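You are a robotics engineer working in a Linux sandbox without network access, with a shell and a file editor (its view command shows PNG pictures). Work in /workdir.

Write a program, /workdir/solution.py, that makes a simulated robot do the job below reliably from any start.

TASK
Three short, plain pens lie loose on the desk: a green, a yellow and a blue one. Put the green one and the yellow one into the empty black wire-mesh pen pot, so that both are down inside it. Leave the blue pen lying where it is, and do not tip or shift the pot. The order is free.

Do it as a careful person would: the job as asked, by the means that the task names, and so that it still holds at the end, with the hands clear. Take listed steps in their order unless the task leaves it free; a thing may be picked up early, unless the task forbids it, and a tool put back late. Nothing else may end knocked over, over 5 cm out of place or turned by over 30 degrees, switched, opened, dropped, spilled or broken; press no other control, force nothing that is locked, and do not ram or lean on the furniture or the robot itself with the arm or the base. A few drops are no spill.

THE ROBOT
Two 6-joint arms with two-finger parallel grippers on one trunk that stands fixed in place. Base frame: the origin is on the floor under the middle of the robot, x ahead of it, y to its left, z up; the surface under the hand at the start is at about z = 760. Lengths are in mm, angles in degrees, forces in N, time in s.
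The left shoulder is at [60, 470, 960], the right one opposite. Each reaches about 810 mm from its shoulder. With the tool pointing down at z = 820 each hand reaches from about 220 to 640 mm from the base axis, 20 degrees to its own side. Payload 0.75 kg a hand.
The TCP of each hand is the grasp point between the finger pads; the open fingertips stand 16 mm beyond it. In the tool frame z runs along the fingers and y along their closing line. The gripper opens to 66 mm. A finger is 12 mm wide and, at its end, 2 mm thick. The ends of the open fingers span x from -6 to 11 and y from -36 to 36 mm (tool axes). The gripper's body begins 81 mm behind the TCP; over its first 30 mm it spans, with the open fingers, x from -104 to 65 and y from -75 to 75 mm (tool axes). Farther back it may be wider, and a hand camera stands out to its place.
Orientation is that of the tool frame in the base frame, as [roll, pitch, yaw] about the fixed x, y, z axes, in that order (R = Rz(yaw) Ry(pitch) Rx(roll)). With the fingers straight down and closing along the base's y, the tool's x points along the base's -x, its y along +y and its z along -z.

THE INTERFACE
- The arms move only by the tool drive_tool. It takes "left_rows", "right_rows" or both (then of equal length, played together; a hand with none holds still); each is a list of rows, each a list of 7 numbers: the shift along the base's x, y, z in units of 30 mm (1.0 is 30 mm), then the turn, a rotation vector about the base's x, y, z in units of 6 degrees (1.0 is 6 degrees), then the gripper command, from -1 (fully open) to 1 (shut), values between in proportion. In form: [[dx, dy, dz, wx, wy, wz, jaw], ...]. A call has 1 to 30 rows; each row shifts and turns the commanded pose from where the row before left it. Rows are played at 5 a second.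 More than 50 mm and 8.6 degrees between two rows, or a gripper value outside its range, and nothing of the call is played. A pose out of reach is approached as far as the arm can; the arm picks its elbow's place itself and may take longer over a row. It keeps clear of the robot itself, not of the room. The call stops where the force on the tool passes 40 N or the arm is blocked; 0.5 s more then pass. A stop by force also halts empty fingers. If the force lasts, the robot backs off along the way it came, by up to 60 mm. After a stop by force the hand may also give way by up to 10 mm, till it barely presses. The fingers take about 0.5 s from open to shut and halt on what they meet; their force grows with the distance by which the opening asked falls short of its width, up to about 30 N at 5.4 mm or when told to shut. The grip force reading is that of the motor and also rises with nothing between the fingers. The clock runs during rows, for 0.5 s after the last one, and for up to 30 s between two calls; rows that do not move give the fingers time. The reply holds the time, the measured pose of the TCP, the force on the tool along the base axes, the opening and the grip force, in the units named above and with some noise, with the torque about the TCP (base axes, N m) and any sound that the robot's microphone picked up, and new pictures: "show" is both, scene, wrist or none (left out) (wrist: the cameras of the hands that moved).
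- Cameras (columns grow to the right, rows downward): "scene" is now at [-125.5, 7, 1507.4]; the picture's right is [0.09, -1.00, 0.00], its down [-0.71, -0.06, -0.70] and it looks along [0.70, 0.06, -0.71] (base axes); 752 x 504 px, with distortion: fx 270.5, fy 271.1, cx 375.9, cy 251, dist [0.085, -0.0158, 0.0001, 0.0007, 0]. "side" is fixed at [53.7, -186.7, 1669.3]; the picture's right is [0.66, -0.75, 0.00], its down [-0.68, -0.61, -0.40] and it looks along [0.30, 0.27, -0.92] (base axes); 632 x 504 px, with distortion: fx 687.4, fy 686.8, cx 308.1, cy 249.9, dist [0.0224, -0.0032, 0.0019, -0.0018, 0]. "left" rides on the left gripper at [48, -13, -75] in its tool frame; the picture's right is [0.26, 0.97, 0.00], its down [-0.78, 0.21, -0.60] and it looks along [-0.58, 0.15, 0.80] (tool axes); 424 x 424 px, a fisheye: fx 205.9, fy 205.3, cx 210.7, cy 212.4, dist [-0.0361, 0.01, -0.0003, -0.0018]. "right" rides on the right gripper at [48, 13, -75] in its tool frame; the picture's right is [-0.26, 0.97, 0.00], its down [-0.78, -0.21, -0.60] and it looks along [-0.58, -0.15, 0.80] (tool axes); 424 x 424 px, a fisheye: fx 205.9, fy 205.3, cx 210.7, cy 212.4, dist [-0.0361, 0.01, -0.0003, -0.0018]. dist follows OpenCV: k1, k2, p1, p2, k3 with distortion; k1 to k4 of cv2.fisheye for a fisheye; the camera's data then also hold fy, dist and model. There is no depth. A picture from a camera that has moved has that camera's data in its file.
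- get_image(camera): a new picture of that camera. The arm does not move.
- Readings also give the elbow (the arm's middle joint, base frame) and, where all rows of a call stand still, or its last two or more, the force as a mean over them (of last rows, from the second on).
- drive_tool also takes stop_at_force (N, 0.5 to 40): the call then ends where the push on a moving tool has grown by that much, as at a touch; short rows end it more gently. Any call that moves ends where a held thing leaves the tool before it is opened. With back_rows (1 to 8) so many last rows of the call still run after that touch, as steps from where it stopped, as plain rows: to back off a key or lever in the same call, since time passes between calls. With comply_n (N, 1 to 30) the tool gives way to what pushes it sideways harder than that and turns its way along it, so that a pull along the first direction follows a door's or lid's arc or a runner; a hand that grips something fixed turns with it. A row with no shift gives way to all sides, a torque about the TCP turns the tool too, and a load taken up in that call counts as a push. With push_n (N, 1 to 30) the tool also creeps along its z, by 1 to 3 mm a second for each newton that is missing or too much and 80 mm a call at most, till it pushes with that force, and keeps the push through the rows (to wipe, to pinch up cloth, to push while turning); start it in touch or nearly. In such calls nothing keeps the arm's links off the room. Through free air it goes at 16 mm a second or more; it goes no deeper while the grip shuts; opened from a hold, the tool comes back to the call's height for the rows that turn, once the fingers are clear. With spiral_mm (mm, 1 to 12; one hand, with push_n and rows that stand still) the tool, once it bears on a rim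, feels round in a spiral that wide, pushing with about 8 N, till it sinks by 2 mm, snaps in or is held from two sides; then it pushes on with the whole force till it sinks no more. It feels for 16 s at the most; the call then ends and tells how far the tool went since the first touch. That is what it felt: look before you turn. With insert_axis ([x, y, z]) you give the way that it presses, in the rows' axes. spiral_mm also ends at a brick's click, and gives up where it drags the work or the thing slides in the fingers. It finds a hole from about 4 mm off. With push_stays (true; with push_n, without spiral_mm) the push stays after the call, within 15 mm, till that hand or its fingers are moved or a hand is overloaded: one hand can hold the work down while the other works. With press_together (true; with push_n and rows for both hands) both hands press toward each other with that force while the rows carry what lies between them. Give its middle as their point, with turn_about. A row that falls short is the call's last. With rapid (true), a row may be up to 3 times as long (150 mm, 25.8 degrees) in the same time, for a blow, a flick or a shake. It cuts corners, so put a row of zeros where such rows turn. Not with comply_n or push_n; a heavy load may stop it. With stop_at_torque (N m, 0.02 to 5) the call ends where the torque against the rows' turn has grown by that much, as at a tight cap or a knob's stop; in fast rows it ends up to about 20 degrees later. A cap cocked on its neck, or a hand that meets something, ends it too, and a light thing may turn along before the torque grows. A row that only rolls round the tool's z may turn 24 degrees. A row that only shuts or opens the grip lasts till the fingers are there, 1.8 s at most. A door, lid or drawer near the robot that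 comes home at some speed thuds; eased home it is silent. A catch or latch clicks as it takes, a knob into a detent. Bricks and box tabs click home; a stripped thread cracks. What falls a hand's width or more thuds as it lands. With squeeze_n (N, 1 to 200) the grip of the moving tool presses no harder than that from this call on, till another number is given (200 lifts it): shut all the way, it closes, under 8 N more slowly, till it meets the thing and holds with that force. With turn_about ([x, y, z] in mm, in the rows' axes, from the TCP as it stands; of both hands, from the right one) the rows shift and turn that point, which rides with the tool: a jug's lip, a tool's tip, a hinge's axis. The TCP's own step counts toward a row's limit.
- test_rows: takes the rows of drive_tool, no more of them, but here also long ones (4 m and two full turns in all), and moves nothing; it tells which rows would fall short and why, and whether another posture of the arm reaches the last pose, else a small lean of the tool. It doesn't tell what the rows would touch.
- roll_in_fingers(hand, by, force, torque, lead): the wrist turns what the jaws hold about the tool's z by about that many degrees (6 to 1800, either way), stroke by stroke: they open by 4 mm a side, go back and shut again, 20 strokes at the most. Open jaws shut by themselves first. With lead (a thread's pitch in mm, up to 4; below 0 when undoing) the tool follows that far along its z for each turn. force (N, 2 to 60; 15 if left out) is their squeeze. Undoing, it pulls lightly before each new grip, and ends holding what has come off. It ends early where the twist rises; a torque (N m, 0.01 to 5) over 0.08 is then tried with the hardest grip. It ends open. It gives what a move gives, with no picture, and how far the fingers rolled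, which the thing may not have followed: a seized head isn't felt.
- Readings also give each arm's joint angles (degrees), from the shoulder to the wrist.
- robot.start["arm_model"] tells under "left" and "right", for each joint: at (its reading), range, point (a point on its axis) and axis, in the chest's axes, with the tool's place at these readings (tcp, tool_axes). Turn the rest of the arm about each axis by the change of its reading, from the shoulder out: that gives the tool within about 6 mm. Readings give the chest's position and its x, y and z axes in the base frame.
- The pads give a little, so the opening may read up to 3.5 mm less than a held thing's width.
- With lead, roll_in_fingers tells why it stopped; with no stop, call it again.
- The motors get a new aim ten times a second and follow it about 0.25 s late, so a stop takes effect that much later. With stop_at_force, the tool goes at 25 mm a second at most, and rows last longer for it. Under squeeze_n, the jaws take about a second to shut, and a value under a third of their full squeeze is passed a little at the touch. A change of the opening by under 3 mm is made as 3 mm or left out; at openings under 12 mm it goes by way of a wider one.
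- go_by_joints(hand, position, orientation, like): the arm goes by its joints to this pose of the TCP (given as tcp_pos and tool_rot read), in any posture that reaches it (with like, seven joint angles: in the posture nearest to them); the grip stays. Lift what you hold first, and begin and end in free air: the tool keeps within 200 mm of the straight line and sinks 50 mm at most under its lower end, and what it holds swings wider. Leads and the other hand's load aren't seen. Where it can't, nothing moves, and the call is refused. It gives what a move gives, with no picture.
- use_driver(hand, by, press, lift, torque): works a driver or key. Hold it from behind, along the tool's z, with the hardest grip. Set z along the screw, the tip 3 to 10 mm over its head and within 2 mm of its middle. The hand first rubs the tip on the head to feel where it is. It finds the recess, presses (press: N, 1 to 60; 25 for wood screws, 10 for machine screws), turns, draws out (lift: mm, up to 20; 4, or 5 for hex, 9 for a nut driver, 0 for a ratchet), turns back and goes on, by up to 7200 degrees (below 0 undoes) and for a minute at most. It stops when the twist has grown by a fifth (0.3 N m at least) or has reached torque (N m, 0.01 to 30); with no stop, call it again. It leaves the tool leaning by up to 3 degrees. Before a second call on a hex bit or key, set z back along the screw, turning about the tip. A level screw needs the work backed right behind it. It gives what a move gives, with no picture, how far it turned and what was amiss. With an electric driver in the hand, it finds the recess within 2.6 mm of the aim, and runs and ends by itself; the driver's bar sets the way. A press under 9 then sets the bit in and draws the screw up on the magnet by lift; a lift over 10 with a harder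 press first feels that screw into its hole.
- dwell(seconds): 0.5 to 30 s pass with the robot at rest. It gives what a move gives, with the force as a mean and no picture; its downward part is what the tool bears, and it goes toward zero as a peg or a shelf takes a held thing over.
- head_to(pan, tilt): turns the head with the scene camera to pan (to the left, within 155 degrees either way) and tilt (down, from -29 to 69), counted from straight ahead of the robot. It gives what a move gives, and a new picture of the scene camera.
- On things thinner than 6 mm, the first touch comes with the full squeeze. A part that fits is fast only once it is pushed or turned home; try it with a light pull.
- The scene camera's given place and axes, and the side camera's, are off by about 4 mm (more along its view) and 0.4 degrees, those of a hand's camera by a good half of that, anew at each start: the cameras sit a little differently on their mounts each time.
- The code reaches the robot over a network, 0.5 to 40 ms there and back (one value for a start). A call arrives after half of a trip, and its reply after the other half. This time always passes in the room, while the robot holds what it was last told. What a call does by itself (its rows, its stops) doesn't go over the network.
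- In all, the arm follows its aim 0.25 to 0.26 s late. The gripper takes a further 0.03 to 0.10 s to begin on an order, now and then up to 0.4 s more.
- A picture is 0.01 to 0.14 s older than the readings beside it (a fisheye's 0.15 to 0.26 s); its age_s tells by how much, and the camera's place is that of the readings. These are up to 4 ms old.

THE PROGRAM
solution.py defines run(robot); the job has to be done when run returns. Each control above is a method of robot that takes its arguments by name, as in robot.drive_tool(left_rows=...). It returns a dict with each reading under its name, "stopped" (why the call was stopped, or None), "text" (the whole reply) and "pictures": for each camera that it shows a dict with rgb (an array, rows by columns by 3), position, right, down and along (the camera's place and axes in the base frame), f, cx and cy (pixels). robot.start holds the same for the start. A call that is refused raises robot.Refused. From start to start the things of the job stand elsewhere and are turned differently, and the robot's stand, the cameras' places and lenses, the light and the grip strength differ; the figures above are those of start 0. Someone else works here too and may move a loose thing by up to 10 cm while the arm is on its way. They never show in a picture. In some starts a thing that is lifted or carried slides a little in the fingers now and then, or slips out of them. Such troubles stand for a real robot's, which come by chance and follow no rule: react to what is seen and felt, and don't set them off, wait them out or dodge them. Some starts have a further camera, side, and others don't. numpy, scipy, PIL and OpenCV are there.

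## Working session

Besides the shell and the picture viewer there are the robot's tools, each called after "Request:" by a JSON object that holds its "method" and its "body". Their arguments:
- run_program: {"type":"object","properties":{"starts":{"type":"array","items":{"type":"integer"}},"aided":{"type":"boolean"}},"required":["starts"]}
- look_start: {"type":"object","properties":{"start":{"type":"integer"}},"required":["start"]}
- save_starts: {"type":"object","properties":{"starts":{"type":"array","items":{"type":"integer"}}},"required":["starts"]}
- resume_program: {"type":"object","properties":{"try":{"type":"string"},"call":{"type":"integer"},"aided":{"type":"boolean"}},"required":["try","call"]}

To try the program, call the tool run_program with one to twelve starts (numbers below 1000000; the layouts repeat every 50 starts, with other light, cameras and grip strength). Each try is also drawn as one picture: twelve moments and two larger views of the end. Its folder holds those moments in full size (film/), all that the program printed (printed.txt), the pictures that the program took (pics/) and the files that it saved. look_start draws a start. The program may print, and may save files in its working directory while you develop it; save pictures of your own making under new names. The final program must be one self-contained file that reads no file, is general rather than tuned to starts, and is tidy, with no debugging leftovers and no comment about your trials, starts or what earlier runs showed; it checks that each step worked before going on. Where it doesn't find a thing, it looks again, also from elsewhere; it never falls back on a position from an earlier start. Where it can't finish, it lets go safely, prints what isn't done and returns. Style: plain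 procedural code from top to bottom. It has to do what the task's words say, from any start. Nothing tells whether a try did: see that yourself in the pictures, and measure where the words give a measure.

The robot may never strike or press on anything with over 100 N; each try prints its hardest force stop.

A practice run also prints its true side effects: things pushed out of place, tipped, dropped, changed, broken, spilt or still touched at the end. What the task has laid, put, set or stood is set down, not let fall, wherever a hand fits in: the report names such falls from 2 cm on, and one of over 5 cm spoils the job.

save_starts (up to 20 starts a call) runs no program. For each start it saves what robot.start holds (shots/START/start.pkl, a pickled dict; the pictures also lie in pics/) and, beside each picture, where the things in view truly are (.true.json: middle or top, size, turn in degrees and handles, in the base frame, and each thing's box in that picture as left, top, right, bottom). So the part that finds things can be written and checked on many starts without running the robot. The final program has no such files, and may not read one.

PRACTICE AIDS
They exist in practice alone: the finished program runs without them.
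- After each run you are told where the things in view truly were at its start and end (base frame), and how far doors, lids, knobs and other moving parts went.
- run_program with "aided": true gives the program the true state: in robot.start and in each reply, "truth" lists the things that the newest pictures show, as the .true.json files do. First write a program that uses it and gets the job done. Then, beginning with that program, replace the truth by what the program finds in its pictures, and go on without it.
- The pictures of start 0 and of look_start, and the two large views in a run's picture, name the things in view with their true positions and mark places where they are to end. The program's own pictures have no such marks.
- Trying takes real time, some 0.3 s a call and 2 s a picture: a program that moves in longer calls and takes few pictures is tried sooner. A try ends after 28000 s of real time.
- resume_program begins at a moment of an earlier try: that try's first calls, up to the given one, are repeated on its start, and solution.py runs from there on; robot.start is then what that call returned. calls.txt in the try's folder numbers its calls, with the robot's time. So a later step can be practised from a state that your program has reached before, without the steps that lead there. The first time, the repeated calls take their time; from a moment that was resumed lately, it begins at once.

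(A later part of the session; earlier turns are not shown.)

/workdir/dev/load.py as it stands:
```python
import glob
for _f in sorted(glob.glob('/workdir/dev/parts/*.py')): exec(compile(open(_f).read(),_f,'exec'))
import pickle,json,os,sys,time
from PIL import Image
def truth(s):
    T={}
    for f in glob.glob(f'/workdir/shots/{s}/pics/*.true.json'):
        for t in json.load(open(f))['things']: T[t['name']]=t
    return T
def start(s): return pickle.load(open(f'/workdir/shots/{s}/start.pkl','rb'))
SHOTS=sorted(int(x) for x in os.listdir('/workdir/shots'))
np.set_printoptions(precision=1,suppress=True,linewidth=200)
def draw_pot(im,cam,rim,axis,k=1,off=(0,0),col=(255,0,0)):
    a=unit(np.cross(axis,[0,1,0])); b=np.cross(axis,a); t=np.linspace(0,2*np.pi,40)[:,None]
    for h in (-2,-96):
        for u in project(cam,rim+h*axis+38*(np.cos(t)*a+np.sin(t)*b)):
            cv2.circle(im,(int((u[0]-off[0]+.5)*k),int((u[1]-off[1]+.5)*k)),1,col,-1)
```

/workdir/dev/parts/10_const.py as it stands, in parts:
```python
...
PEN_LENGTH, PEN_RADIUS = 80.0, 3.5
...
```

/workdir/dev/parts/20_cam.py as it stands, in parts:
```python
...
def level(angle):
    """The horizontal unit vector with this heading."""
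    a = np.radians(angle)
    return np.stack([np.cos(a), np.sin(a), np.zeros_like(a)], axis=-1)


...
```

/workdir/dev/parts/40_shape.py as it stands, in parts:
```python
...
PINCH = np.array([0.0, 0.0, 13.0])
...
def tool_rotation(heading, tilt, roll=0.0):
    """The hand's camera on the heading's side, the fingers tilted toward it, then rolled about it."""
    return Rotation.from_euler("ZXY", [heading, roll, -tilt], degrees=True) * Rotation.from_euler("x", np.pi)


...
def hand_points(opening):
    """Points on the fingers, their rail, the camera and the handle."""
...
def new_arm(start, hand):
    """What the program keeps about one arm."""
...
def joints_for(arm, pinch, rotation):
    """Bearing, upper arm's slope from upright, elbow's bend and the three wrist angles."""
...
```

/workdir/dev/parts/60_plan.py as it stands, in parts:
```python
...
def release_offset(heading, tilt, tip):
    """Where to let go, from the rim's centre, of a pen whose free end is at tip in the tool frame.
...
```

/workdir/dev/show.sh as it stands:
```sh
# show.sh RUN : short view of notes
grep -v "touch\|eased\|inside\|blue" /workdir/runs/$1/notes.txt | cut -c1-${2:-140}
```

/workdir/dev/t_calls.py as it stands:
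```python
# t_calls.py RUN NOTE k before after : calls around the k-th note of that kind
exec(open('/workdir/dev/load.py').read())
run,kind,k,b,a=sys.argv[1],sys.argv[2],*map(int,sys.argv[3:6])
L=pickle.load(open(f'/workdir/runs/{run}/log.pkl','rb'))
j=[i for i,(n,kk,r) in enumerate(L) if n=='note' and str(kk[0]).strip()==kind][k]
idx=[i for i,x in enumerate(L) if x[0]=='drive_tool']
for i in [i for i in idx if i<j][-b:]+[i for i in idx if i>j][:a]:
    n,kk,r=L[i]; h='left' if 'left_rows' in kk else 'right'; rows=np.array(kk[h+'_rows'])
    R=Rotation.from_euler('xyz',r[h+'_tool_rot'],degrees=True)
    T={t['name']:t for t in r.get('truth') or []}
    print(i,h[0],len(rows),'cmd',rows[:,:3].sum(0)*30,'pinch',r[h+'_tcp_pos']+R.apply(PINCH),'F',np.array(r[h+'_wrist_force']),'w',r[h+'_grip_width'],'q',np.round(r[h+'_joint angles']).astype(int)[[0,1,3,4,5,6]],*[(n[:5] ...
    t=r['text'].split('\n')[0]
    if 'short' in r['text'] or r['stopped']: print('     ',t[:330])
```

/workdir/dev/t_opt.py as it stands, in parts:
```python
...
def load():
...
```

```bash
cd /workdir; cat > dev/t_lead2.py <<'E'
exec(open('/workdir/dev/load.py').read())
run,H=sys.argv[1:3]
L=pickle.load(open(f'/workdir/runs/{run}/log.pkl','rb'))
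st=L[0][2]; arms={h:new_arm(st,h) for h in('left','right')}
def pose(r,h):
    R=Rotation.from_euler('xyz',r[h+'_tool_rot'],degrees=True); return np.array(r[h+'_tcp_pos']),R
def J(h,p): return joints_for(arms[h],p[0]+p[1].apply(PINCH),p[1])
cmd={h:pose(st,h) for h in arms}; prev={h:J(h,cmd[h]) for h in arms}
for i,(n,k,r) in enumerate(L):
    if n!='drive_tool': continue
    h='left' if 'left_rows' in k else 'right'
    p,R=cmd[h]
    for row in k[h+'_rows']:
        p=p+30*np.array(row[:3]); R=Rotation.from_rotvec(6*np.array(row[3:6]),degrees=True)*R
    if r['stopped'] : p,R=pose(r,h)
    cmd[h]=(p,R)
    m=pose(r,h); q=J(h,m)
    if h==H: print(i,len(k[h+'_rows']),'w',r[h+'_grip_width'],'dp',p-m[0],'dr',(R*m[1].inv()).as_rotvec(degrees=True),'dq',J(h,cmd[h])-q,'moved',q-prev[h],'F',r[h+'_wrist_force'])
    prev[h]=q
E
python3 dev/t_lead2.py 022_start11 right | cut -c1-220
```

```text
8 23 w 65.9 dp [-2.  -3.8  0.6] dr [ 0.5 -0.7 -1. ] dq [-0.1 -0.3  0.4 -0.4  0.6  1.2] moved [-18.  -42.9  54.8 -77.7 -31.4  40.3] F [8.9, 9.5, 4.6]
9 4 w 65.9 dp [-1.8 -3.7  0.7] dr [ 0.5 -0.7 -0.9] dq [-0.2 -0.3  0.4 -0.4  0.5  1.2] moved [ 0.   0.   0.  -0.   0.1  0. ] F [8.8, 9.8, 4.3]
11 4 w 40.0 dp [-1.9 -3.4  0.4] dr [ 0.7 -0.6 -1. ] dq [-0.1 -0.2  0.2 -0.2  0.6  1.2] moved [-0.1 -0.1  0.1 -0.3 -0.2  0. ] F [6.4, 7.2, 0.3]
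14 4 w 22.1 dp [-1.7 -3.3  0.6] dr [ 0.6 -0.7 -1. ] dq [-0.1 -0.2  0.2 -0.3  0.7  1.2] moved [-0.  -0.   0.   0.1 -0.  -0.1] F [5.3, 5.5, 0.6]
16 24 w 22.1 dp [  0.3   0.4 -10.3] dr [-1.   0.3  0. ] dq [ 0.5  1.   1.  -0.7 -1.2  0.6] moved [ -6.8  17.1 -14.3  78.   16.5 -94.1] F [0.2, -0.1, 7.1]
19 16 w 22.1 dp [ 2.7  6.4 -1.2] dr [ 0.1 -1.1 -0.2] dq [ 0.5  1.1 -1.3 -1.2 -0.4  1. ] moved [ 29.2  35.  -39.7   0.9 -16.8  -0.1] F [-9.8, -16.0, -3.0]
24 9 w 22.1 dp [ 0.1 -0.4 10.2] dr [ 0.3 -1.8 -0.5] dq [ 0.5 -1.4  0.1 -1.6 -0.4  1.6] moved [-14.  -19.7  27.9   3.7  -9.6  -2.8] F [13.6, 11.7, 1.8]
31 4 w 22.1 dp [ 0.3 -0.  10.1] dr [ 0.3 -1.8 -0.5] dq [ 0.5 -1.3  0.1 -1.7 -0.4  1.6] moved [-0.  -0.1  0.1  0.  -0.  -0. ] F [11.5, 9.9, 0.8]
32 30 w 22.1 dp [-0.6 -1.1  1.7] dr [ 2.4 -1.5  1.2] dq [ 0.1 -1.8  2.5 -2.1 -3.2  1.7] moved [ 27.1 -15.   22.3 -38.9  -1.3 -92.4] F [6.7, 12.9, -1.0]
33 4 w 22.1 dp [-1.4  1.1  1.4] dr [ 2.5 -1.4  1.4] dq [ 0.3 -1.5  2.1 -2.3 -3.1  2. ] moved [ 1.8 -1.4  2.2 -2.7 -0.4 -5.9] F [5.3, 14.0, 1.1]
39 6 w 22.1 dp [ -1.3   1.5 -10.3] dr [ 0.9 -0.8  0.6] dq [ 0.3  1.4  1.5 -6.6 -2.   7.2] moved [ -8.3  12.5   6.8 -20.  -20.   17.6] F [-0.3, 2.9, 6.8]
44 5 w 22.1 dp [ 1.6  5.5 -5.7] dr [ 1.5 -1.   0.7] dq [ 0.1  1.5  0.2 -8.4 -0.8  8.5] moved [ -3.5  13.4  -2.1 -20.7  -6.   21.2] F [-7.4, -7.6, 4.3]
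49 5 w 22.1 dp [ 3.5  4.  -4.6] dr [ 1.5 -1.   0.5] dq [-0.3  1.3  0.  -8.8 -0.1  8.8] moved [ -3.1   9.8  -5.5 -13.4  -2.7  11.8] F [-7.8, -7.4, 7.2]
53 3 w 22.1 dp [ 3.4  3.4 -4.7] dr [ 1.5 -1.5  0.4] dq [-0.1  1.4  0.2 -9.7  0.5  9.8] moved [-0.   1.5 -1.2  0.1  0.   0.3] F [-5.6, -8.8, 7.4]
54 3 w 22.1 dp [ 2.1  2.6 -6. ] dr [ 1.4 -1.2  0.5] dq [-0.1  1.4  0.4 -9.5  0.4  9.6] moved [-0.   0.6 -0.4 -1.2  0.2  1.3] F [-3.3, -7.0, 6.7]
56 3 w 22.1 dp [ 3.1  2.9 -6. ] dr [ 1.4 -1.2  0.4] dq [-0.2  1.5  0.2 -9.4  0.4  9.5] moved [ 0.1  0.5 -0.  -1.1  0.1  1.2] F [-4.3, -8.4, 7.1]
58 3 w 22.1 dp [ 3.   3.  -5.8] dr [ 1.6 -1.2  0.4] dq [-0.2  1.5  0.2 -9.5  0.4  9.7] moved [-0.   0.6 -0.2 -0.8  0.1  0.7] F [-5.9, -8.2, 7.7]
60 3 w 22.1 dp [ 3.2  2.9 -5.3] dr [ 1.5 -1.3  0.4] dq [-0.2  1.4  0.2 -9.5  0.5  9.6] moved [-0.   0.6 -0.2 -1.  -0.1  1.1] F [-6.0, -8.5, 7.7]
62 3 w 22.1 dp [ 3.3  2.9 -6.5] dr [ 1.4 -1.2  0.3] dq [-0.2  1.6  0.1 -9.2  0.6  9.4] moved [-0.   0.4 -0.1 -1.2  0.   1.2] F [-4.9, -8.4, 8.3]
64 3 w 22.1 dp [ 2.9  2.6 -9.6] dr [ 1.2 -0.9  0.5] dq [-0.3  2.1 -0.  -9.4  0.5  9.4] moved [ 0.1  0.1 -0.1 -0.7  0.2  0.9] F [-8.0, -11.5, 13.0]
66 3 w 22.7 dp [  2.6   2.1 -12.4] dr [ 1.  -0.6  0.5] dq [-0.3  2.5 -0.2 -8.9  0.3  8.9] moved [ 0.1  0.2 -0.  -1.4  0.2  1.5] F [-13.8, -14.3, 19.9]
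68 1 w 21.8 dp [ 2.6  2.2 -6.3] dr [ 1.7 -0.6  0.2] dq [-0.4  1.4  0.2 -8.5  0.1  8.8] moved [ 0.   0.  -0.2  1.6  0.  -2.2] F [-8.3, -7.5, 7.6]
70 4 w 5.4 dp [ 1.5  3.4 -6.2] dr [ 1.7 -0.9  0.8] dq [-0.2  1.4  0.3 -9.7 -0.   9.7] moved [-0.2  0.  -0.2  1.2  0.1 -0.8] F [-5.4, -6.8, 6.8]
72 6 w 5.4 dp [2.5 4.1 7.5] dr [ 2.8 -1.9  0.5] dq [-0.1 -0.8  1.1 -9.7 -0.5  9.9] moved [ -0.1  -4.5   0.2  12.1  -0.4 -12.8] F [7.1, 11.5, -10.1]
73 9 w 5.4 dp [ 2.9  0.3 11.6] dr [ 3.  -2.2  0.4] dq [-0.4 -1.9  1.4 -2.4 -2.9  2.4] moved [  0.2 -21.1  -9.7  47.5  17.1 -53.3] F [-0.4, 0.6, -9.9]
74 30 w 5.4 dp [-0.2  3.4 -1.8] dr [-0.2 -0.6 -0.8] dq [ 0.6  0.5 -0.4 -1.2 -0.3  1.6] moved [ -1.9  23.2 -43.8  39.2  25.  110.3] F [-13.9, -17.5, -6.5]
75 2 w 5.4 dp [-0.3  3.2 -1.8] dr [-0.3 -0.7 -0.7] dq [ 0.6  0.4 -0.3 -1.3 -0.3  1.5] moved [-0.   0.  -0.1  0.1  0.   0. ] F [-12.7, -16.5, -4.9]
80 4 w 5.4 dp [-1.   3.9 -1.7] dr [-0.3 -1.2 -0.3] dq [ 0.8  0.5 -0.4 -1.6 -0.4  1.2] moved [ 2.9  8.4 -9.8 -1.   1.6  2.2] F [-13.6, -21.6, -5.4]
86 6 w 5.4 dp [ 0.6  3.6 18.7] dr [ 1.6 -2.3 -0.5] dq [ 0.6 -1.8  0.1 -1.7 -1.   1.5] moved [ 0.1  0.1  8.5  1.  -8.6 -0.8] F [13.0, 23.2, 0.3]
87 3 w 5.4 dp [ 2.6  2.8 23.5] dr [ 1.9 -2.5 -0.5] dq [ 0.4 -2.  -0.2 -1.6 -0.7  1.2] moved [-0.  -0.3 -0.4 -0.8 -0.5  0.4] F [0.4, 2.7, -7.2]
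88 3 w 5.4 dp [ 1.2  1.9 19.5] dr [ 1.3 -1.7 -0.4] dq [ 0.3 -1.7 -0.4 -1.2 -0.   1. ] moved [-0.  -0.7  1.1  0.5 -0.1 -0.1] F [13.6, 21.6, -1.1]
89 3 w 5.4 dp [3.1 3.  3.3] dr [ 0.  -1.3 -0.2] dq [ 0.3  0.3 -1.  -1.5 -0.1  0.8] moved [-0.  -0.  -0.7  0.1  0.4 -0.1] F [-10.9, -16.6, -4.0]
95 6 w 5.4 dp [-1.5  2.7 -5.5] dr [-0.6 -0.9 -0.1] dq [ 0.7  0.7 -0.2 -1.7 -0.5  1.4] moved [-0.   2.6  1.4 -0.5 -3.6 -0.6] F [1.2, 2.9, 5.7]
96 3 w 5.4 dp [-2.6  3.8 -4.8] dr [-0.5 -0.5 -0.6] dq [ 0.8  0.8 -0.5 -1.4 -0.2  1.8] moved [ 0.1  0.4  0.2  0.  -0.3 -0. ] F [2.1, 0.6, 6.0]
100 11 w 5.4 dp [-0.6  2.3 -6.5] dr [-0.6 -0.8 -0.5] dq [ 0.6  0.9 -0.4 -1.7 -0.5  1.8] moved [ 0.1  3.8  2.8  0.7 -6.1  0.1] F [2.3, 4.7, 6.5]
101 3 w 5.4 dp [ 2.8  3.3 -3. ] dr [-0.3 -0.9 -0.4] dq [ 0.3  1.  -1.2 -1.6 -0.   1.5] moved [-0.   0.1  0.1 -0.8 -0.7  0.1] F [-6.8, -10.2, 3.0]
104 4 w 13.4 dp [ 2.1  3.7 -2.8] dr [-0.4 -1.  -0.6] dq [ 0.5  1.  -1.2 -1.9 -0.   1.9] moved [-0.1  0.  -0.   0.3 -0.  -0.4] F [-7.9, -10.0, 3.6]
105 6 w 13.4 dp [ 4.5  6.  26.4] dr [ 1.9 -2.5 -0.7] dq [ 0.4 -2.  -0.9 -1.9 -0.1  1.8] moved [ 0.1 -0.8 -2.3 -0.1  4.5  0.2] F [-0.2, 0.3, -9.5]
106 7 w 13.4 dp [ 1.8  0.8 27.2] dr [ 1.7 -2.5 -0.7] dq [ 0.4 -2.1 -0.9 -1.7  0.2  1.2] moved [  0.   -3.8 -14.1  -0.4  17.8   1.1] F [0.2, -0.5, -9.0]
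107 18 w 13.4 dp [-3.9 -1.9 -3.8] dr [-0.7 -1.   0. ] dq [ 0.7 -1.1  1.8 -1.1 -1.3  0.8] moved [-31.9 -47.6  54.3   0.2  11.9  -3.3] F [12.8, 7.1, 2.1]
202 16 w 13.4 dp [-2.6  1.9 -2.5] dr [-0.1 -1.2 -0. ] dq [ 0.8 -0.3  1.  -1.5 -1.4  1. ] moved [ 29.6  36.3 -36.5   0.7 -20.6   1.3] F [-10.7, -16.7, -2.5]
207 16 w 13.4 dp [-0.8 -0.2 -1.3] dr [-0.8 -0.9 -0.2] dq [ 0.7 -0.4  0.6 -1.1 -0.7  1.1] moved [-29.8 -36.   39.4  -0.8  18.9  -2.4] F [12.4, 7.2, 1.8]
```

```bash
cd /workdir; python3 dev/t_calls.py 022_start12 down 0 10 4 green | cut -c1-260; echo; python3 dev/t_calls.py 022_start12 down 1 10 4 yellow | cut -c1-260;  sh dev/show.sh 022_start12 170 | grep -A14 "^release" | grep -v "   tip"
```

```text
74 r 7 cmd [-14.2 -27.2   4.1] pinch [ 331.5 -328.4  995.5] F [13.2  6.9  0.4] w 5.3 q [ 26  -8 109   2  81  -4] ('green', [315.0, -340.0, 974.0], 944.0) ('pen p', [432.0, -14.0, 809.0], 760.0)
77 l 16 cmd [ 102.7 -317.2  -13.2] pinch [433.6  12.5 967.2] F [-15.5  19.5  -7. ] w 22.1 q [50 33 59  1 66 -1] ('green', [314.0, -341.0, 974.0], 945.0) ('pen p', [432.0, -14.0, 809.0], 760.0)
81 l 16 cmd [-101.7  317.7   30.8] pinch [332.8 329.5 998. ] F [10.9 -7.9  2.7] w 22.1 q [ 29 -10 111  -2  77  -1] ('green', [314.0, -342.0, 974.0], 945.0) ('pen p', [432.0, -14.0, 809.0], 760.0)
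82 r 15 cmd [ 91.9 288.1 -28.6] pinch [424.8 -41.8 968.5] F [-12.4 -14.9  -3.4] w 5.3 q [49 25 73  3 59 -2] ('green', [417.0, -45.0, 941.0], 903.0) ('pen p', [432.0, -14.0, 809.0], 760.0)
87 r 4 cmd [ 16.7  32.5 -14.9] pinch [440.8 -10.1 952.5] F [-16.9 -20.2  -6.2] w 5.3 q [49 37 56  4 68 -2] ('green', [433.0, -14.0, 924.0], 886.0) ('pen p', [432.0, -14.0, 809.0], 760.0)
88 r 3 cmd [2.  0.5 1.7] pinch [442.1  -8.7 954.5] F [-17.3 -19.6  -6.9] w 5.3 q [49 38 54  4 70 -1] ('green', [433.0, -13.0, 926.0], 889.0) ('pen p', [432.0, -14.0, 809.0], 760.0)
94 r 6 cmd [ -2.2   0.3 -42.8] pinch [440.4  -7.2 916.4] F [2.8 2.9 6.3] w 5.3 q [49 38 60  4 63 -2] ('green', [431.0, -11.0, 888.0], 850.0) ('pen p', [432.0, -14.0, 809.0], 760.0)
100 r 5 cmd [  2.5  -3.4 -34.5] pinch [441.3  -8.8 882.7] F [2.6 2.7 7.2] w 5.3 q [49 40 64  5 58 -3] ('green', [432.0, -12.0, 854.0], 816.0) ('pen p', [432.0, -14.0, 809.0], 760.0)
104 r 11 cmd [ -0.1   0.8 -50. ] pinch [441.4  -9.6 831.4] F [3.  3.9 5.4] w 5.3 q [49 43 68  5 50 -4] ('green', [432.0, -13.0, 802.0], 764.0) ('pen p', [432.0, -14.0, 809.0], 760.0)
105 r 3 cmd [1.9 3.8 4.4] pinch [442.8  -8.5 832.6] F [-14.5 -18.    0.4] w 5.3 q [49 43 68  5 50 -4] ('green', [433.0, -12.0, 803.0], 765.0) ('pen p', [432.0, -14.0, 809.0], 760.0)
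108 r 4 cmd [0. 0. 0.] pinch [442.8  -8.4 832.9] F [-12.7 -16.5   1.4] w 13.1 q [49 43 67  5 51 -4] ('green', [432.0, -14.0, 783.0], 761.0) ('pen p', [432.0, -14.0, 809.0], 760.0)
109 r 6 cmd [ 1.7  2.  46.7] pinch [443.1  -8.  851.2] F [ 0.7 -0.4 -8.6] w 13.1 q [49 42 64  4 55 -3] ('green', [432.0, -14.0, 783.0], 761.0) ('pen p', [432.0, -14.0, 809.0], 760.0)
110 r 7 cmd [ -1.2  -1.5 106.9] pinch [444.1  -3.7 959.1] F [ 0.  -1.3 -9.6] w 13.1 q [49 40 49  4 73 -2] ('green', [432.0, -14.0, 783.0], 761.0) ('pen p', [432.0, -14.0, 809.0], 760.0)
111 r 16 cmd [-112.9 -325.3   22.2] pinch [ 331.  -328.8 1007.7] F [12.6  7.7  1.6] w 13.1 q [ 25  -9 108   4  82  -5] ('green', [432.0, -14.0, 783.0], 761.0) ('pen p', [432.0, -14.0, 809.0], 760.0)

165 l 30 cmd [  7.5 -92.8   5.1] pinch [429.2  27.  973.8] F [-16.2  18.7  -6.8] w 5.3 q [51 30 64 -3 66 -9] ('pen p', [432.0, -14.0, 809.0], 760.0) ('yello', [424.0, 41.0, 950.0], 914.0)
166 l 4 cmd [ 0.6 -6.   1.2] pinch [428.8  20.8 975.1] F [-17.4  20.5  -7.5] w 5.3 q [51 32 60  0 68 -1] ('pen p', [432.0, -14.0, 809.0], 760.0) ('yello', [420.0, 32.0, 952.0], 915.0)
171 l 5 cmd [ 12.9 -47.6 -23.2] pinch [443.6 -25.1 949.9] F [-15.6  21.1  -4.6] w 5.3 q [53 39 53 -2 63  1] ('pen p', [432.0, -14.0, 809.0], 760.0) ('yello', [437.0, -14.0, 926.0], 888.0)
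172 l 3 cmd [-1.9 -1.4 15.3] pinch [443.2 -27.2 951.5] F [-8.6 12.4 -7.5] w 5.3 q [53 39 53 -2 62  1] ('pen p', [432.0, -14.0, 809.0], 760.0) ('yello', [437.0, -16.0, 928.0], 889.0)
178 l 6 cmd [ -1.6  -0.7 -54.5] pinch [442.5 -30.5 917.6] F [ 4.5 -5.5  5.8] w 5.3 q [53 41 57 -1 57  1] ('pen p', [432.0, -14.0, 809.0], 760.0) ('yello', [437.0, -20.0, 894.0], 855.0)
179 l 3 cmd [ 0.7  2.3 -4. ] pinch [443.4 -28.  912. ] F [-4.7  6.7  0.4] w 5.3 q [53 41 57 -2 57  1] ('pen p', [432.0, -14.0, 809.0], 760.0) ('yello', [438.0, -17.0, 888.0], 850.0)
180 l 3 cmd [ 0.5 -4.9 17.2] pinch [442.2 -29.3 912.3] F [-6.9  9.1 -5.6] w 5.3 q [53 41 57 -1 57  1] ('pen p', [432.0, -14.0, 809.0], 760.0) ('yello', [436.0, -18.0, 888.0], 850.0)
186 l 5 cmd [ -0.7   0.3 -48.5] pinch [442.5 -31.5 882.1] F [ 4.4 -6.   5.1] w 5.3 q [53 43 59 -3 53  2] ('pen p', [432.0, -14.0, 809.0], 760.0) ('yello', [437.0, -20.0, 858.0], 820.0)
187 l 3 cmd [ 1.6 -2.8  0.7] pinch [442.5 -32.2 879.5] F [-9.4 14.6  0.5] w 5.3 q [54 43 59 -3 53  2] ('pen p', [432.0, -14.0, 809.0], 760.0) ('yello', [437.0, -20.0, 856.0], 818.0)
191 l 10 cmd [ -0.2   4.4 -49.2] pinch [442.9 -31.8 834.4] F [ 2.7 -5.2  6.3] w 5.3 q [53 46 62 -2 46  2] ('pen p', [433.0, -15.0, 809.0], 760.0) ('yello', [438.0, -20.0, 811.0], 773.0)
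194 l 4 cmd [0. 0. 0.] pinch [442.9 -31.2 833.7] F [-1.1  0.3 -0.5] w 13.1 q [53 46 63 -2 46  2] ('pen p', [433.0, -15.0, 809.0], 760.0) ('yello', [426.0, -20.0, 786.0], 761.0)
195 l 6 cmd [ 2.8 -3.7 50.9] pinch [441.8 -30.1 852.2] F [-3.4  3.6 -9.3] w 13.1 q [53 45 60 -2 51  2] ('pen p', [433.0, -15.0, 809.0], 760.0) ('yello', [426.0, -20.0, 786.0], 761.0)
196 l 7 cmd [ -1.3   1.5 105.8] pinch [444.2 -32.9 959.3] F [-4.4  4.8 -9.9] w 13.1 q [53 43 44 -2 69  1] ('pen p', [433.0, -15.0, 809.0], 760.0) ('yello', [426.0, -20.0, 786.0], 761.0)
197 l 18 cmd [-113.9  359.5   21.9] pinch [ 330.9  327.5 1008.3] F [12.8 -7.6  2.8] w 13.1 q [ 29 -11 110  -2  79  -1] ('pen p', [433.0, -15.0, 809.0], 760.0) ('yello', [426.0, -20.0, 786.0], 761.0)
release heading=-129.61 tilt=20.0 fall=7.92 cost=8.99
   pot [428.6 -22.4 860.3] [0.5 0.2] 0.78
put 95.0 [429.5 -22.1 860.1]
   offset [ 12.1  14.6 -26.4] 7.92
   pot [429.9 -22.8 859.7] [-0.3 -0.6] 0.71
put 55.0 [429.6 -23.4 859.9]
   offset [ 12.1  14.6 -26.4] 7.35
   pot [430.4 -22.4 859. ] [-0.2  0.1] 0.73
put 22.0 [430.3 -22.4 859. ]
down [ 0.3 -0.8 -0.1] [433.  -21.3 859.1] 0.56
ROUND 2
   pot [430.1 -24.1 861.7] [0.1 0. ] 0.77
   pot [431.9 -10.2 857.6] [0.9 1.3] 0.82
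--
release heading=127.66 tilt=25.0 fall=9.18 cost=10.64
   pot [429.9 -13.3 859. ] [ 0.4 -0.2] 0.75
put 95.0 [430.5 -13.7 858.8]
   offset [ 12.2 -15.8 -22.5] 9.18
   pot [430.6 -15.4 857.1] [-0.2 -0.8] 0.71
put 55.0 [430.4 -16.2 856.9]
   offset [ 12.2 -15.8 -22.5] 9.7
   pot [430.7 -15.9 856.6] [0.1 0.2] 0.71
put 22.0 [430.7 -15.8 856.7]
down [-0.1 -0.2  0.2] [431.5 -16.1 858.5] 0.55
ROUND 3
   pot [432.2 -14.  857.2] [-0.8  0.2] 0.83
```

```bash
cd /workdir; python3 dev/t_calls.py 022_start2 TROUBLE 1 12 2 green | cut -c1-260; echo; python3 dev/t_calls.py 022_start2 down 0 10 4 green | cut -c1-260; echo;  python3 dev/t_calls.py 022_start2 down 1 10 4 yellow | cut -c1-260;  sh dev/show.sh 022_start2 170 | grep -A14 "^release" | grep -v "   tip"
```

```text
89 r 5 cmd [12.9 51.5 -8.7] pinch [392.1  75.5 959.1] F [ -8.4 -14.7  -0.9] w 5.2 q [58 41 49  1 63 -1] ('green', [389.0, 63.0, 928.0], 889.0) ('pen p', [387.0, 57.0, 809.0], 760.0)
90 r 3 cmd [-0.7 -0.3 20.9] pinch [391.3  76.9 965.4] F [ -7.8 -11.7  -6.9] w 5.2 q [58 41 48  2 64 -1] ('green', [388.0, 65.0, 934.0], 896.0) ('pen p', [387.0, 57.0, 809.0], 760.0)
91 r 3 cmd [ 2.3 -3.4 -6.7] pinch [392.6  74.7 957.4] F [12.1 19.7  4. ] w 5.2 q [58 41 49  1 63  0] ('green', [390.0, 62.0, 926.0], 888.0) ('pen p', [387.0, 57.0, 809.0], 760.0)
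92 r 3 cmd [-0.7  1.6  8.5] pinch [391.5  75.6 957.5] F [ 3.5  7.9 -3.9] w 5.2 q [58 41 49  2 63  0] ('green', [388.0, 63.0, 926.0], 888.0) ('pen p', [387.0, 57.0, 809.0], 760.0)
98 r 5 cmd [  0.4  -0.3 -57.2] pinch [391.7  74.6 926.7] F [0.9 2.1 5.6] w 5.2 q [58 41 55  2 57 -1] ('green', [388.0, 62.0, 895.0], 857.0) ('pen p', [387.0, 57.0, 809.0], 760.0)
99 r 3 cmd [ 0.7  3.5 -1.6] pinch [393.5  74.5 921.7] F [-13.4 -22.5  -4. ] w 5.2 q [58 42 54  2 57 -1] ('green', [390.0, 62.0, 890.0], 852.0) ('pen p', [387.0, 57.0, 809.0], 760.0)
100 r 3 cmd [-2.   3.2  0.2] pinch [391.7  77.9 921. ] F [ -8.7 -16.3   0.1] w 5.2 q [58 42 54  2 57 -1] ('green', [388.0, 65.0, 890.0], 851.0) ('pen p', [387.0, 57.0, 809.0], 760.0)
106 r 5 cmd [  3.3  -4.2 -37.1] pinch [393.5  77.2 889.4] F [1.4 4.1 5. ] w 5.2 q [58 44 57  3 52 -2] ('green', [390.0, 65.0, 858.0], 820.0) ('pen p', [387.0, 57.0, 809.0], 760.0)
110 r 11 cmd [ -1.    0.4 -48.2] pinch [394.9  76.4 843.3] F [1.9 3.6 5.3] w 5.2 q [58 47 60  2 46 -2] ('green', [391.0, 63.0, 812.0], 774.0) ('pen p', [387.0, 57.0, 809.0], 760.0)
111 r 3 cmd [0.1 3.9 1.8] pinch [393.3  77.2 839.5] F [-12.  -19.4   1.6] w 5.2 q [58 47 60  2 46 -2] ('green', [389.0, 64.0, 808.0], 770.0) ('pen p', [387.0, 57.0, 809.0], 760.0)
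112 r 3 cmd [ 2.5  0.6 11. ] pinch [395.2  78.9 844.7] F [-3.5 -8.2  1.4] w 5.2 q [58 47 59  3 47 -2] ('green', [391.0, 66.0, 813.0], 775.0) ('pen p', [387.0, 57.0, 809.0], 760.0)
113 r 3 cmd [-2.3 -1.6  1. ] pinch [393.4  75.9 835.1] F [10.6 17.6 -1.3] w 5.2 q [58 47 61  2 46 -2] ('green', [389.0, 63.0, 804.0], 766.0) ('pen p', [387.0, 57.0, 809.0], 760.0)
115 r 4 cmd [0. 0. 0.] pinch [393.2  75.8 835.1] F [10.7 15.6 -2.3] w 5.2 q [58 47 61  2 46 -2] ('green', [389.0, 63.0, 804.0], 766.0) ('pen p', [387.0, 57.0, 809.0], 760.0)
116 r 6 cmd [ 0.7  1.1 33.5] pinch [393.   75.4 855.7] F [ 1.3 -0.2 -8.5] w 5.2 q [58 46 58  2 50 -2] ('green', [389.0, 62.0, 825.0], 787.0) ('pen p', [387.0, 57.0, 809.0], 760.0)

117 r 7 cmd [-0.8 -1.5 93.6] pinch [394.5  78.  966.2] F [ -8.6 -14.1  -7.8] w 5.2 q [58 44 42  2 69 -1] ('green', [391.0, 65.0, 935.0], 897.0) ('pen p', [387.0, 57.0, 809.0], 760.0)
118 r 19 cmd [ -63.6 -405.2   23.9] pinch [ 330.7 -327.2 1003.1] F [12.9  7.7  1.5] w 5.2 q [ 26 -10 110   2  79  -4] ('green', [314.0, -342.0, 983.0], 954.0) ('pen p', [387.0, 57.0, 809.0], 760.0)
121 r 17 cmd [ 54.3 357.6 -37. ] pinch [382.4  30.4 963.9] F [-13.1 -19.3  -4.6] w 5.2 q [56 33 60  3 64 -2] ('green', [378.0, 16.0, 934.0], 897.0) ('pen p', [387.0, 57.0, 809.0], 760.0)
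125 r 3 cmd [-1.2 -4.2 25.2] pinch [382.8  29.7 968.9] F [13.8 22.5  2.7] w 5.2 q [56 32 62  3 62 -3] ('green', [379.0, 16.0, 939.0], 901.0) ('pen p', [387.0, 57.0, 809.0], 760.0)
130 r 4 cmd [ 10.7  43.5 -19.5] pinch [393.9  68.4 968. ] F [-12.5 -20.4  -4.2] w 5.2 q [57 38 52  3 61 -2] ('green', [390.0, 57.0, 936.0], 898.0) ('pen p', [387.0, 57.0, 809.0], 760.0)
131 r 3 cmd [-1.6  2.5 -5.6] pinch [393.1  71.4 964.5] F [ -9.9 -15.4  -1.9] w 5.2 q [58 39 51  2 61 -1] ('green', [390.0, 59.0, 933.0], 894.0) ('pen p', [387.0, 57.0, 809.0], 760.0)
137 r 6 cmd [ -1.5   2.8 -47.9] pinch [391.5  74.9 922.5] F [3.1 3.2 6.4] w 5.2 q [58 41 56  2 56 -1] ('green', [388.0, 62.0, 891.0], 853.0) ('pen p', [387.0, 57.0, 809.0], 760.0)
138 r 3 cmd [1.7 1.8 1.3] pinch [392.6  75.5 918.4] F [-13.1 -22.3  -2.9] w 5.2 q [58 42 55  2 56 -1] ('green', [389.0, 63.0, 887.0], 849.0) ('pen p', [387.0, 57.0, 809.0], 760.0)
144 r 5 cmd [  1.6  -0.4 -34.6] pinch [393.9  77.1 889.1] F [0.5 2.6 5.4] w 5.2 q [58 44 57  2 53 -1] ('green', [390.0, 64.0, 858.0], 820.0) ('pen p', [387.0, 57.0, 809.0], 760.0)
148 r 10 cmd [ -1.8   1.2 -47.3] pinch [394.4  77.2 841.5] F [2.7 2.8 5.5] w 5.2 q [58 47 60  2 47 -1] ('green', [390.0, 64.0, 810.0], 772.0) ('pen p', [387.0, 57.0, 809.0], 760.0)
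151 r 4 cmd [0. 0. 0.] pinch [393.8  77.  838.6] F [-4.5 -7.6  3.2] w 13.2 q [58 47 60  2 47 -1] ('green', [387.0, 57.0, 783.0], 762.0) ('pen p', [387.0, 57.0, 809.0], 760.0)
152 r 6 cmd [ 2.3  3.8 51.2] pinch [394.   76.9 859.2] F [ 0.5  0.7 -7.9] w 13.2 q [58 47 57  2 51 -1] ('green', [387.0, 57.0, 783.0], 762.0) ('pen p', [387.0, 57.0, 809.0], 760.0)
153 r 6 cmd [-0.8 -1.4 91.6] pinch [396.2  79.9 970.2] F [-10.1 -15.6  -7.3] w 13.2 q [58 44 40  2 69  0] ('green', [387.0, 57.0, 783.0], 762.0) ('pen p', [387.0, 57.0, 809.0], 760.0)
154 r 19 cmd [ -65.1 -406.9   18.5] pinch [ 329.9 -329.1  999.4] F [12.5  5.7  1.6] w 13.2 q [ 26 -10 111   2  79  -4] ('green', [387.0, 57.0, 783.0], 762.0) ('pen p', [387.0, 57.0, 809.0], 760.0)

393 l 9 cmd [-6.5 -7.1  3.8] pinch [376.9  78.6 980.3] F [-10.1  15.3  -6.8] w 5.2 q [52 16 85 -2 61  0] ('pen p', [387.0, 57.0, 809.0], 760.0) ('yello', [372.0, 98.0, 951.0], 916.0)
398 l 5 cmd [ 14.1 -45.1 -19.5] pinch [390.   33.1 958.7] F [-9.3 14.2 -2. ] w 5.2 q [54 23 79 -3 56  2] ('pen p', [387.0, 57.0, 809.0], 760.0) ('yello', [387.0, 53.0, 928.0], 891.0)
399 l 3 cmd [ 0.5  1.6 17.1] pinch [391.2  33.8 960.1] F [-2.4  4.5 -7.9] w 5.2 q [54 23 79 -4 56  2] ('pen p', [387.0, 57.0, 809.0], 760.0) ('yello', [389.0, 54.0, 929.0], 892.0)
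405 l 6 cmd [ -2.7   4.7 -55.9] pinch [387.7  36.5 925.2] F [ 1.4 -4.5  6.8] w 5.2 q [54 23 86 -3 47  2] ('pen p', [387.0, 57.0, 809.0], 760.0) ('yello', [386.0, 56.0, 894.0], 857.0)
406 l 3 cmd [ 1.8 -3.8  1.4] pinch [390.5  36.7 923.2] F [-6.5 10.2  1.6] w 5.2 q [54 23 86 -4 47  2] ('pen p', [387.0, 57.0, 809.0], 760.0) ('yello', [389.0, 56.0, 892.0], 855.0)
412 l 5 cmd [ -0.5  -4.9 -36.3] pinch [391.   31.8 888.7] F [-6.8 10.7  0.4] w 5.2 q [54 27 86 -4 44  3] ('pen p', [387.0, 57.0, 809.0], 760.0) ('yello', [389.0, 52.0, 858.0], 821.0)
416 l 11 cmd [  1.4   3.3 -53.8] pinch [390.1  30.9 838.5] F [ 1.9 -3.7  6.3] w 5.2 q [54 32 88 -4 38  4] ('pen p', [387.0, 57.0, 809.0], 760.0) ('yello', [388.0, 52.0, 809.0], 772.0)
417 l 3 cmd [ 4.3 -2.8  2.6] pinch [392.2  30.8 836. ] F [-12.   13.6   0.9] w 5.2 q [54 32 88 -4 38  3] ('pen p', [387.0, 57.0, 809.0], 760.0) ('yello', [391.0, 52.0, 806.0], 769.0)
418 l 3 cmd [ 0.2 -0.1 14. ] pinch [393.4  32.3 835.5] F [ 11.8 -16.6  -4.7] w 5.2 q [54 32 88 -4 38  3] ('pen p', [389.0, 57.0, 809.0], 760.0) ('yello', [392.0, 54.0, 805.0], 769.0)
419 l 3 cmd [-2.2 -1.5  1.6] pinch [391.6  31.3 834.5] F [ 10.  -12.9  -4.2] w 5.2 q [54 32 88 -3 37  3] ('pen p', [389.0, 57.0, 809.0], 760.0) ('yello', [390.0, 53.0, 805.0], 768.0)
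422 l 4 cmd [0. 0. 0.] pinch [391.1  31.2 834.8] F [ 4.9 -5.9 -6.2] w 13.2 q [54 32 88 -3 37  3] ('pen p', [389.0, 57.0, 809.0], 760.0) ('yello', [382.0, 51.0, 786.0], 761.0)
423 l 6 cmd [ 1.1 -1.4 33. ] pinch [390.7  32.4 861.3] F [ 0.2  1.1 -8.7] w 13.2 q [54 30 87 -3 41  3] ('pen p', [389.0, 57.0, 809.0], 760.0) ('yello', [382.0, 51.0, 786.0], 761.0)
424 l 6 cmd [-1.1  1.3 96.8] pinch [392.8  30.  958.2] F [-0.6  0.9 -8.9] w 13.2 q [54 24 76 -3 57  2] ('pen p', [389.0, 57.0, 809.0], 760.0) ('yello', [382.0, 51.0, 786.0], 761.0)
425 l 15 cmd [-62.2 298.5  24. ] pinch [ 330.7  327.4 1003.6] F [12.7 -8.1  1.9] w 13.2 q [ 28 -13 112  -1  76  -2] ('pen p', [389.0, 57.0, 809.0], 760.0) ('yello', [382.0, 51.0, 786.0], 761.0)
release heading=-121.33 tilt=25.0 fall=8.7 cost=10.84
   pot [381.4  59.3 866.7] [0.5 0.1] 0.74
put 95.0 [382.2  59.4 866.6]
   offset [ 10.4  17.1 -22.5] 9.18
   pot [383.1  60.2 865.8] [ 0.5 -0. ] 0.78
put 55.0 [383.6  60.2 865.8]
   offset [ 10.4  17.1 -22.5] 9.18
   pot [383.9  60.3 863.7] [-0.3  0.4] 0.8
put 22.0 [383.7  60.5 863.6]
TROUBLE the right hand stays 6 mm from its place
ROUND 2
   pot [383.1  58.  868.2] [-0.2 -1. ] 0.78
--
release heading=-121.56 tilt=25.0 fall=9.18 cost=10.6
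   pot [382.1  57.2 865.4] [-0.   0.8] 0.78
put 95.0 [382.   58.5 865.2]
   offset [ 10.5  17.  -22.5] 9.18
   pot [383.3  59.8 865.5] [0.4 0.4] 0.8
put 55.0 [383.7  60.2 865.3]
   offset [ 10.5  17.  -22.5] 9.18
   pot [383.2  61.1 864.3] [-0.2  0.4] 0.76
put 22.0 [383.1  61.2 864.2]
down [ 0.8 -1.1 -0.3] [384.   60.4 864.3] 0.52
ROUND 3
   pot [379.9  49.6 864.8] [-0.2  0.7] 0.91
   pot [380.9  55.8 862.9] [0.3 0. ] 0.9
--
release heading=127.21 tilt=20.0 fall=7.35 cost=7.35
   pot [378.1  48.8 867.2] [-0.5  1.3] 0.74
put 95.0 [377.3  51.  867.7]
   offset [ 11.5 -15.1 -26.4] 7.35
   pot [378.8  47.9 866.1] [ 0.9 -1. ] 0.74
put 55.0 [379.7  46.9 865.7]
   offset [ 11.5 -15.1 -26.4] 6.79
   pot [380.6  46.1 864.1] [ 0.6 -0.1] 0.71
put 22.0 [380.9  46.1 864. ]
down [-0.8  0.3 -3.1] [382.7  46.2 865. ] 0.57
ROUND 7
   pot [382.4  48.9 865.1] [-0.7  0.5] 0.81
```

```bash
cd /workdir; sh dev/show.sh 022_start2 170 | grep -v "   tip\|   pot\|   pen\|inside" | sed -n 1,200p | grep -v "^put\|offset" | cut -c1-150 | head -90
```

```text
mount left [ 0.1 -1.8 -0.1] 0.97
mount right [-0.8  1.  -1.1] 0.87
ROUND 0
option green right inset=9.0 tilt=38.0 yaw=0.0 roll=0.0 cost=0.07 gap=84.85 30.0 10.99 11.42
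again inset=9.0 tilt=38.0 yaw=0.0 roll=0.0 cost=0.35 gap=85.92 colour=green
pick 120.0 [ 1.  -2.   1.1]
pick 60.0 [-3.2 -3.  -1.2]
pick 20.0 [-0.6 -0.1 -1.6]
STOPPED stopped in row 1 (right hand): the force on the tool passed its limit at 40 N (the readings are from after the stop); the commanded pose is no
TROUBLE the right arm stopped: stopped in row 1 (right hand): the force on the tool passed its limit at 40 N (the readings are from after the stop); t
ROUND 1
release heading=-121.33 tilt=25.0 fall=8.7 cost=10.84
TROUBLE the right hand stays 6 mm from its place
ROUND 2
release heading=-121.56 tilt=25.0 fall=9.18 cost=10.6
down [ 0.8 -1.1 -0.3] [384.   60.4 864.3] 0.52
ROUND 3
option yellow left inset=9.0 tilt=38.0 yaw=-30.0 roll=-15.0 cost=18.75 gap=24.42 20.0 7.92 7.92
again inset=9.0 tilt=38.0 yaw=-30.0 roll=-15.0 cost=18.0 gap=23.43 colour=yellow
pick 120.0 [-6.   0.6 -2.6]
pick 60.0 [ 1.2  1.1 -1. ]
pick 20.0 [1.6 2.3 0.4]
shut [-0.8 -5.5  0.5] 9.0 0.0 (-2.4 3.8 5.5)
TROUBLE the fingers have missed the yellow pen
ROUND 4
option yellow left inset=9.0 tilt=38.0 yaw=-30.0 roll=-15.0 cost=28.18 gap=10.19 20.0 7.92 7.92
again inset=9.0 tilt=38.0 yaw=-30.0 roll=-15.0 cost=24.71 gap=11.65 colour=yellow
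pick 120.0 [-3.4  0.5 -3.9]
pick 60.0 [-1.1  0.9  2.3]
pick 20.0 [ 0.7  1.9 -0.9]
shut [ 1.3 -3.6  2.2] 9.0 0.0 (-4.0 2.8 5.0)
TROUBLE the fingers have missed the yellow pen
ROUND 5
option yellow left inset=9.0 tilt=38.0 yaw=-30.0 roll=-15.0 cost=40.82 gap=6.3 20.0 7.92 7.92
again inset=9.0 tilt=38.0 yaw=-30.0 roll=-8.0 cost=29.57 gap=7.8 colour=yellow
pick 120.0 [-0.6  0.3  0.2]
pick 60.0 [-1.8  1.7 -3.5]
pick 20.0 [-0.8  2.1  0.5]
STOPPED stopped in row 1 (left hand): the force on the tool passed its limit at 40 N (the readings are from after the stop); the commanded pose is now
TROUBLE the left arm stopped: stopped in row 1 (left hand): the force on the tool passed its limit at 40 N (the readings are from after the stop); the
ROUND 6
option yellow left inset=9.0 tilt=38.0 yaw=-20.0 roll=-8.0 cost=33.58 gap=5.28 20.0 7.92 7.92
again inset=9.0 tilt=38.0 yaw=-20.0 roll=-8.0 cost=30.5 gap=6.04 colour=yellow
pick 120.0 [-0.7  1.9  4.8]
pick 60.0 [-3.6  1.5 -6.1]
pick 20.0 [ 0.   0.2 -0.9]
shut [ 2.9 -2.8 -1.8] 9.0 5.2 (-6.2 4.7 8.6)
release heading=127.21 tilt=20.0 fall=7.35 cost=7.35
down [-0.8  0.3 -3.1] [382.7  46.2 865. ] 0.57
ROUND 7
```

```bash
cd /workdir; cat > dev/t_fall.py <<'E'
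exec(open('/workdir/dev/load.py').read())
def note(*a): pass
for gt in (46,42,38,34,30,26,22,18,14):
    tip=(PEN_LENGTH-9)*level(86.0-gt)[[1,2,0]]
    out=[]
    for tilt in range(5,61,5):
        o,c=release_offset(0.0,float(tilt),tip); out.append(f'{tilt}:{c:.0f}({o[0]:.0f},{o[2]:.0f})')
    rot=tool_rotation(-20.,gt); P=np.array([0,0,763.5-8])+rot.apply(hand_points(22.))
    print(gt,'back',round(P[P[:,2]<832,0].min()),' '.join(out))
E
python3 dev/t_fall.py; grep -h "   tip" runs/02[12]_*/notes.txt | awk '{print $3}' | sort -n | uniq -c
```

```text
46 back -170 5:22(-16,-18) 10:6(-12,-30) 15:4(-15,-29) 20:4(-19,-26) 25:5(-21,-23) 30:8(-22,-19) 35:11(-23,-15) 40:15(-24,-11) 45:22(-18,-5) 50:28(-11,1) 55:35(-5,6) 60:41(1,10)
42 back -168 5:33(-19,-13) 10:15(-15,-25) 15:6(-15,-29) 20:6(-19,-26) 25:7(-21,-23) 30:10(-21,-19) 35:12(-22,-15) 40:15(-23,-11) 45:20(-22,-6) 50:26(-16,-0) 55:32(-10,5) 60:38(-4,9)
38 back -165 5:51(-21,-9) 10:26(-19,-17) 15:9(-15,-29) 20:8(-19,-26) 25:9(-20,-22) 30:11(-21,-19) 35:13(-22,-15) 40:16(-22,-10) 45:20(-23,-6) 50:24(-21,-2) 55:30(-15,4) 60:36(-9,8)
34 back -162 5:81(-23,-5) 10:44(-21,-12) 15:18(-18,-24) 20:10(-19,-26) 25:12(-20,-22) 30:13(-20,-18) 35:15(-21,-14) 40:17(-22,-10) 45:20(-23,-6) 50:24(-23,-2) 55:29(-20,3) 60:34(-13,8)
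30 back -158 5:109(-24,-2) 10:69(-22,-10) 15:34(-20,-19) 20:14(-18,-26) 25:14(-19,-22) 30:15(-20,-18) 35:17(-21,-14) 40:19(-21,-10) 45:21(-22,-6) 50:24(-23,-2) 55:28(-23,2) 60:33(-18,7)
26 back -149 5:167(-24,-2) 10:102(-24,-4) 15:57(-22,-14) 20:22(-20,-26) 25:17(-19,-22) 30:18(-19,-17) 35:19(-20,-14) 40:21(-21,-10) 45:23(-21,-6) 50:25(-22,-2) 55:28(-23,2) 60:32(-23,6)
22 back -140 5:236(-24,-2) 10:150(-24,-4) 15:90(-23,-10) 20:46(-21,-23) 25:24(-20,-22) 30:21(-19,-17) 35:22(-19,-13) 40:23(-20,-9) 45:24(-21,-6) 50:26(-21,-2) 55:29(-22,2) 60:32(-23,6)
18 back -132 5:311(-24,-2) 10:217(-24,-4) 15:132(-24,-7) 20:73(-23,-15) 25:38(-21,-23) 30:25(-19,-17) 35:24(-19,-13) 40:25(-19,-9) 45:26(-20,-5) 50:28(-21,-2) 55:30(-22,2) 60:33(-22,6)
14 back -125 5:386(-24,-2) 10:290(-24,-4) 15:196(-24,-7) 20:113(-24,-11) 25:62(-23,-23) 30:38(-21,-19) 35:28(-19,-13) 40:28(-19,-9) 45:29(-19,-5) 50:30(-20,-1) 55:31(-21,2) 60:34(-22,6)
      3 28.0
      1 31.0
      2 32.0
      4 42.0
      1 43.0
      3 44.0
      3 46.0
      7 47.0
     17 48.0
     11 49.0
     14 50.0
      3 51.0
      5 52.0
```

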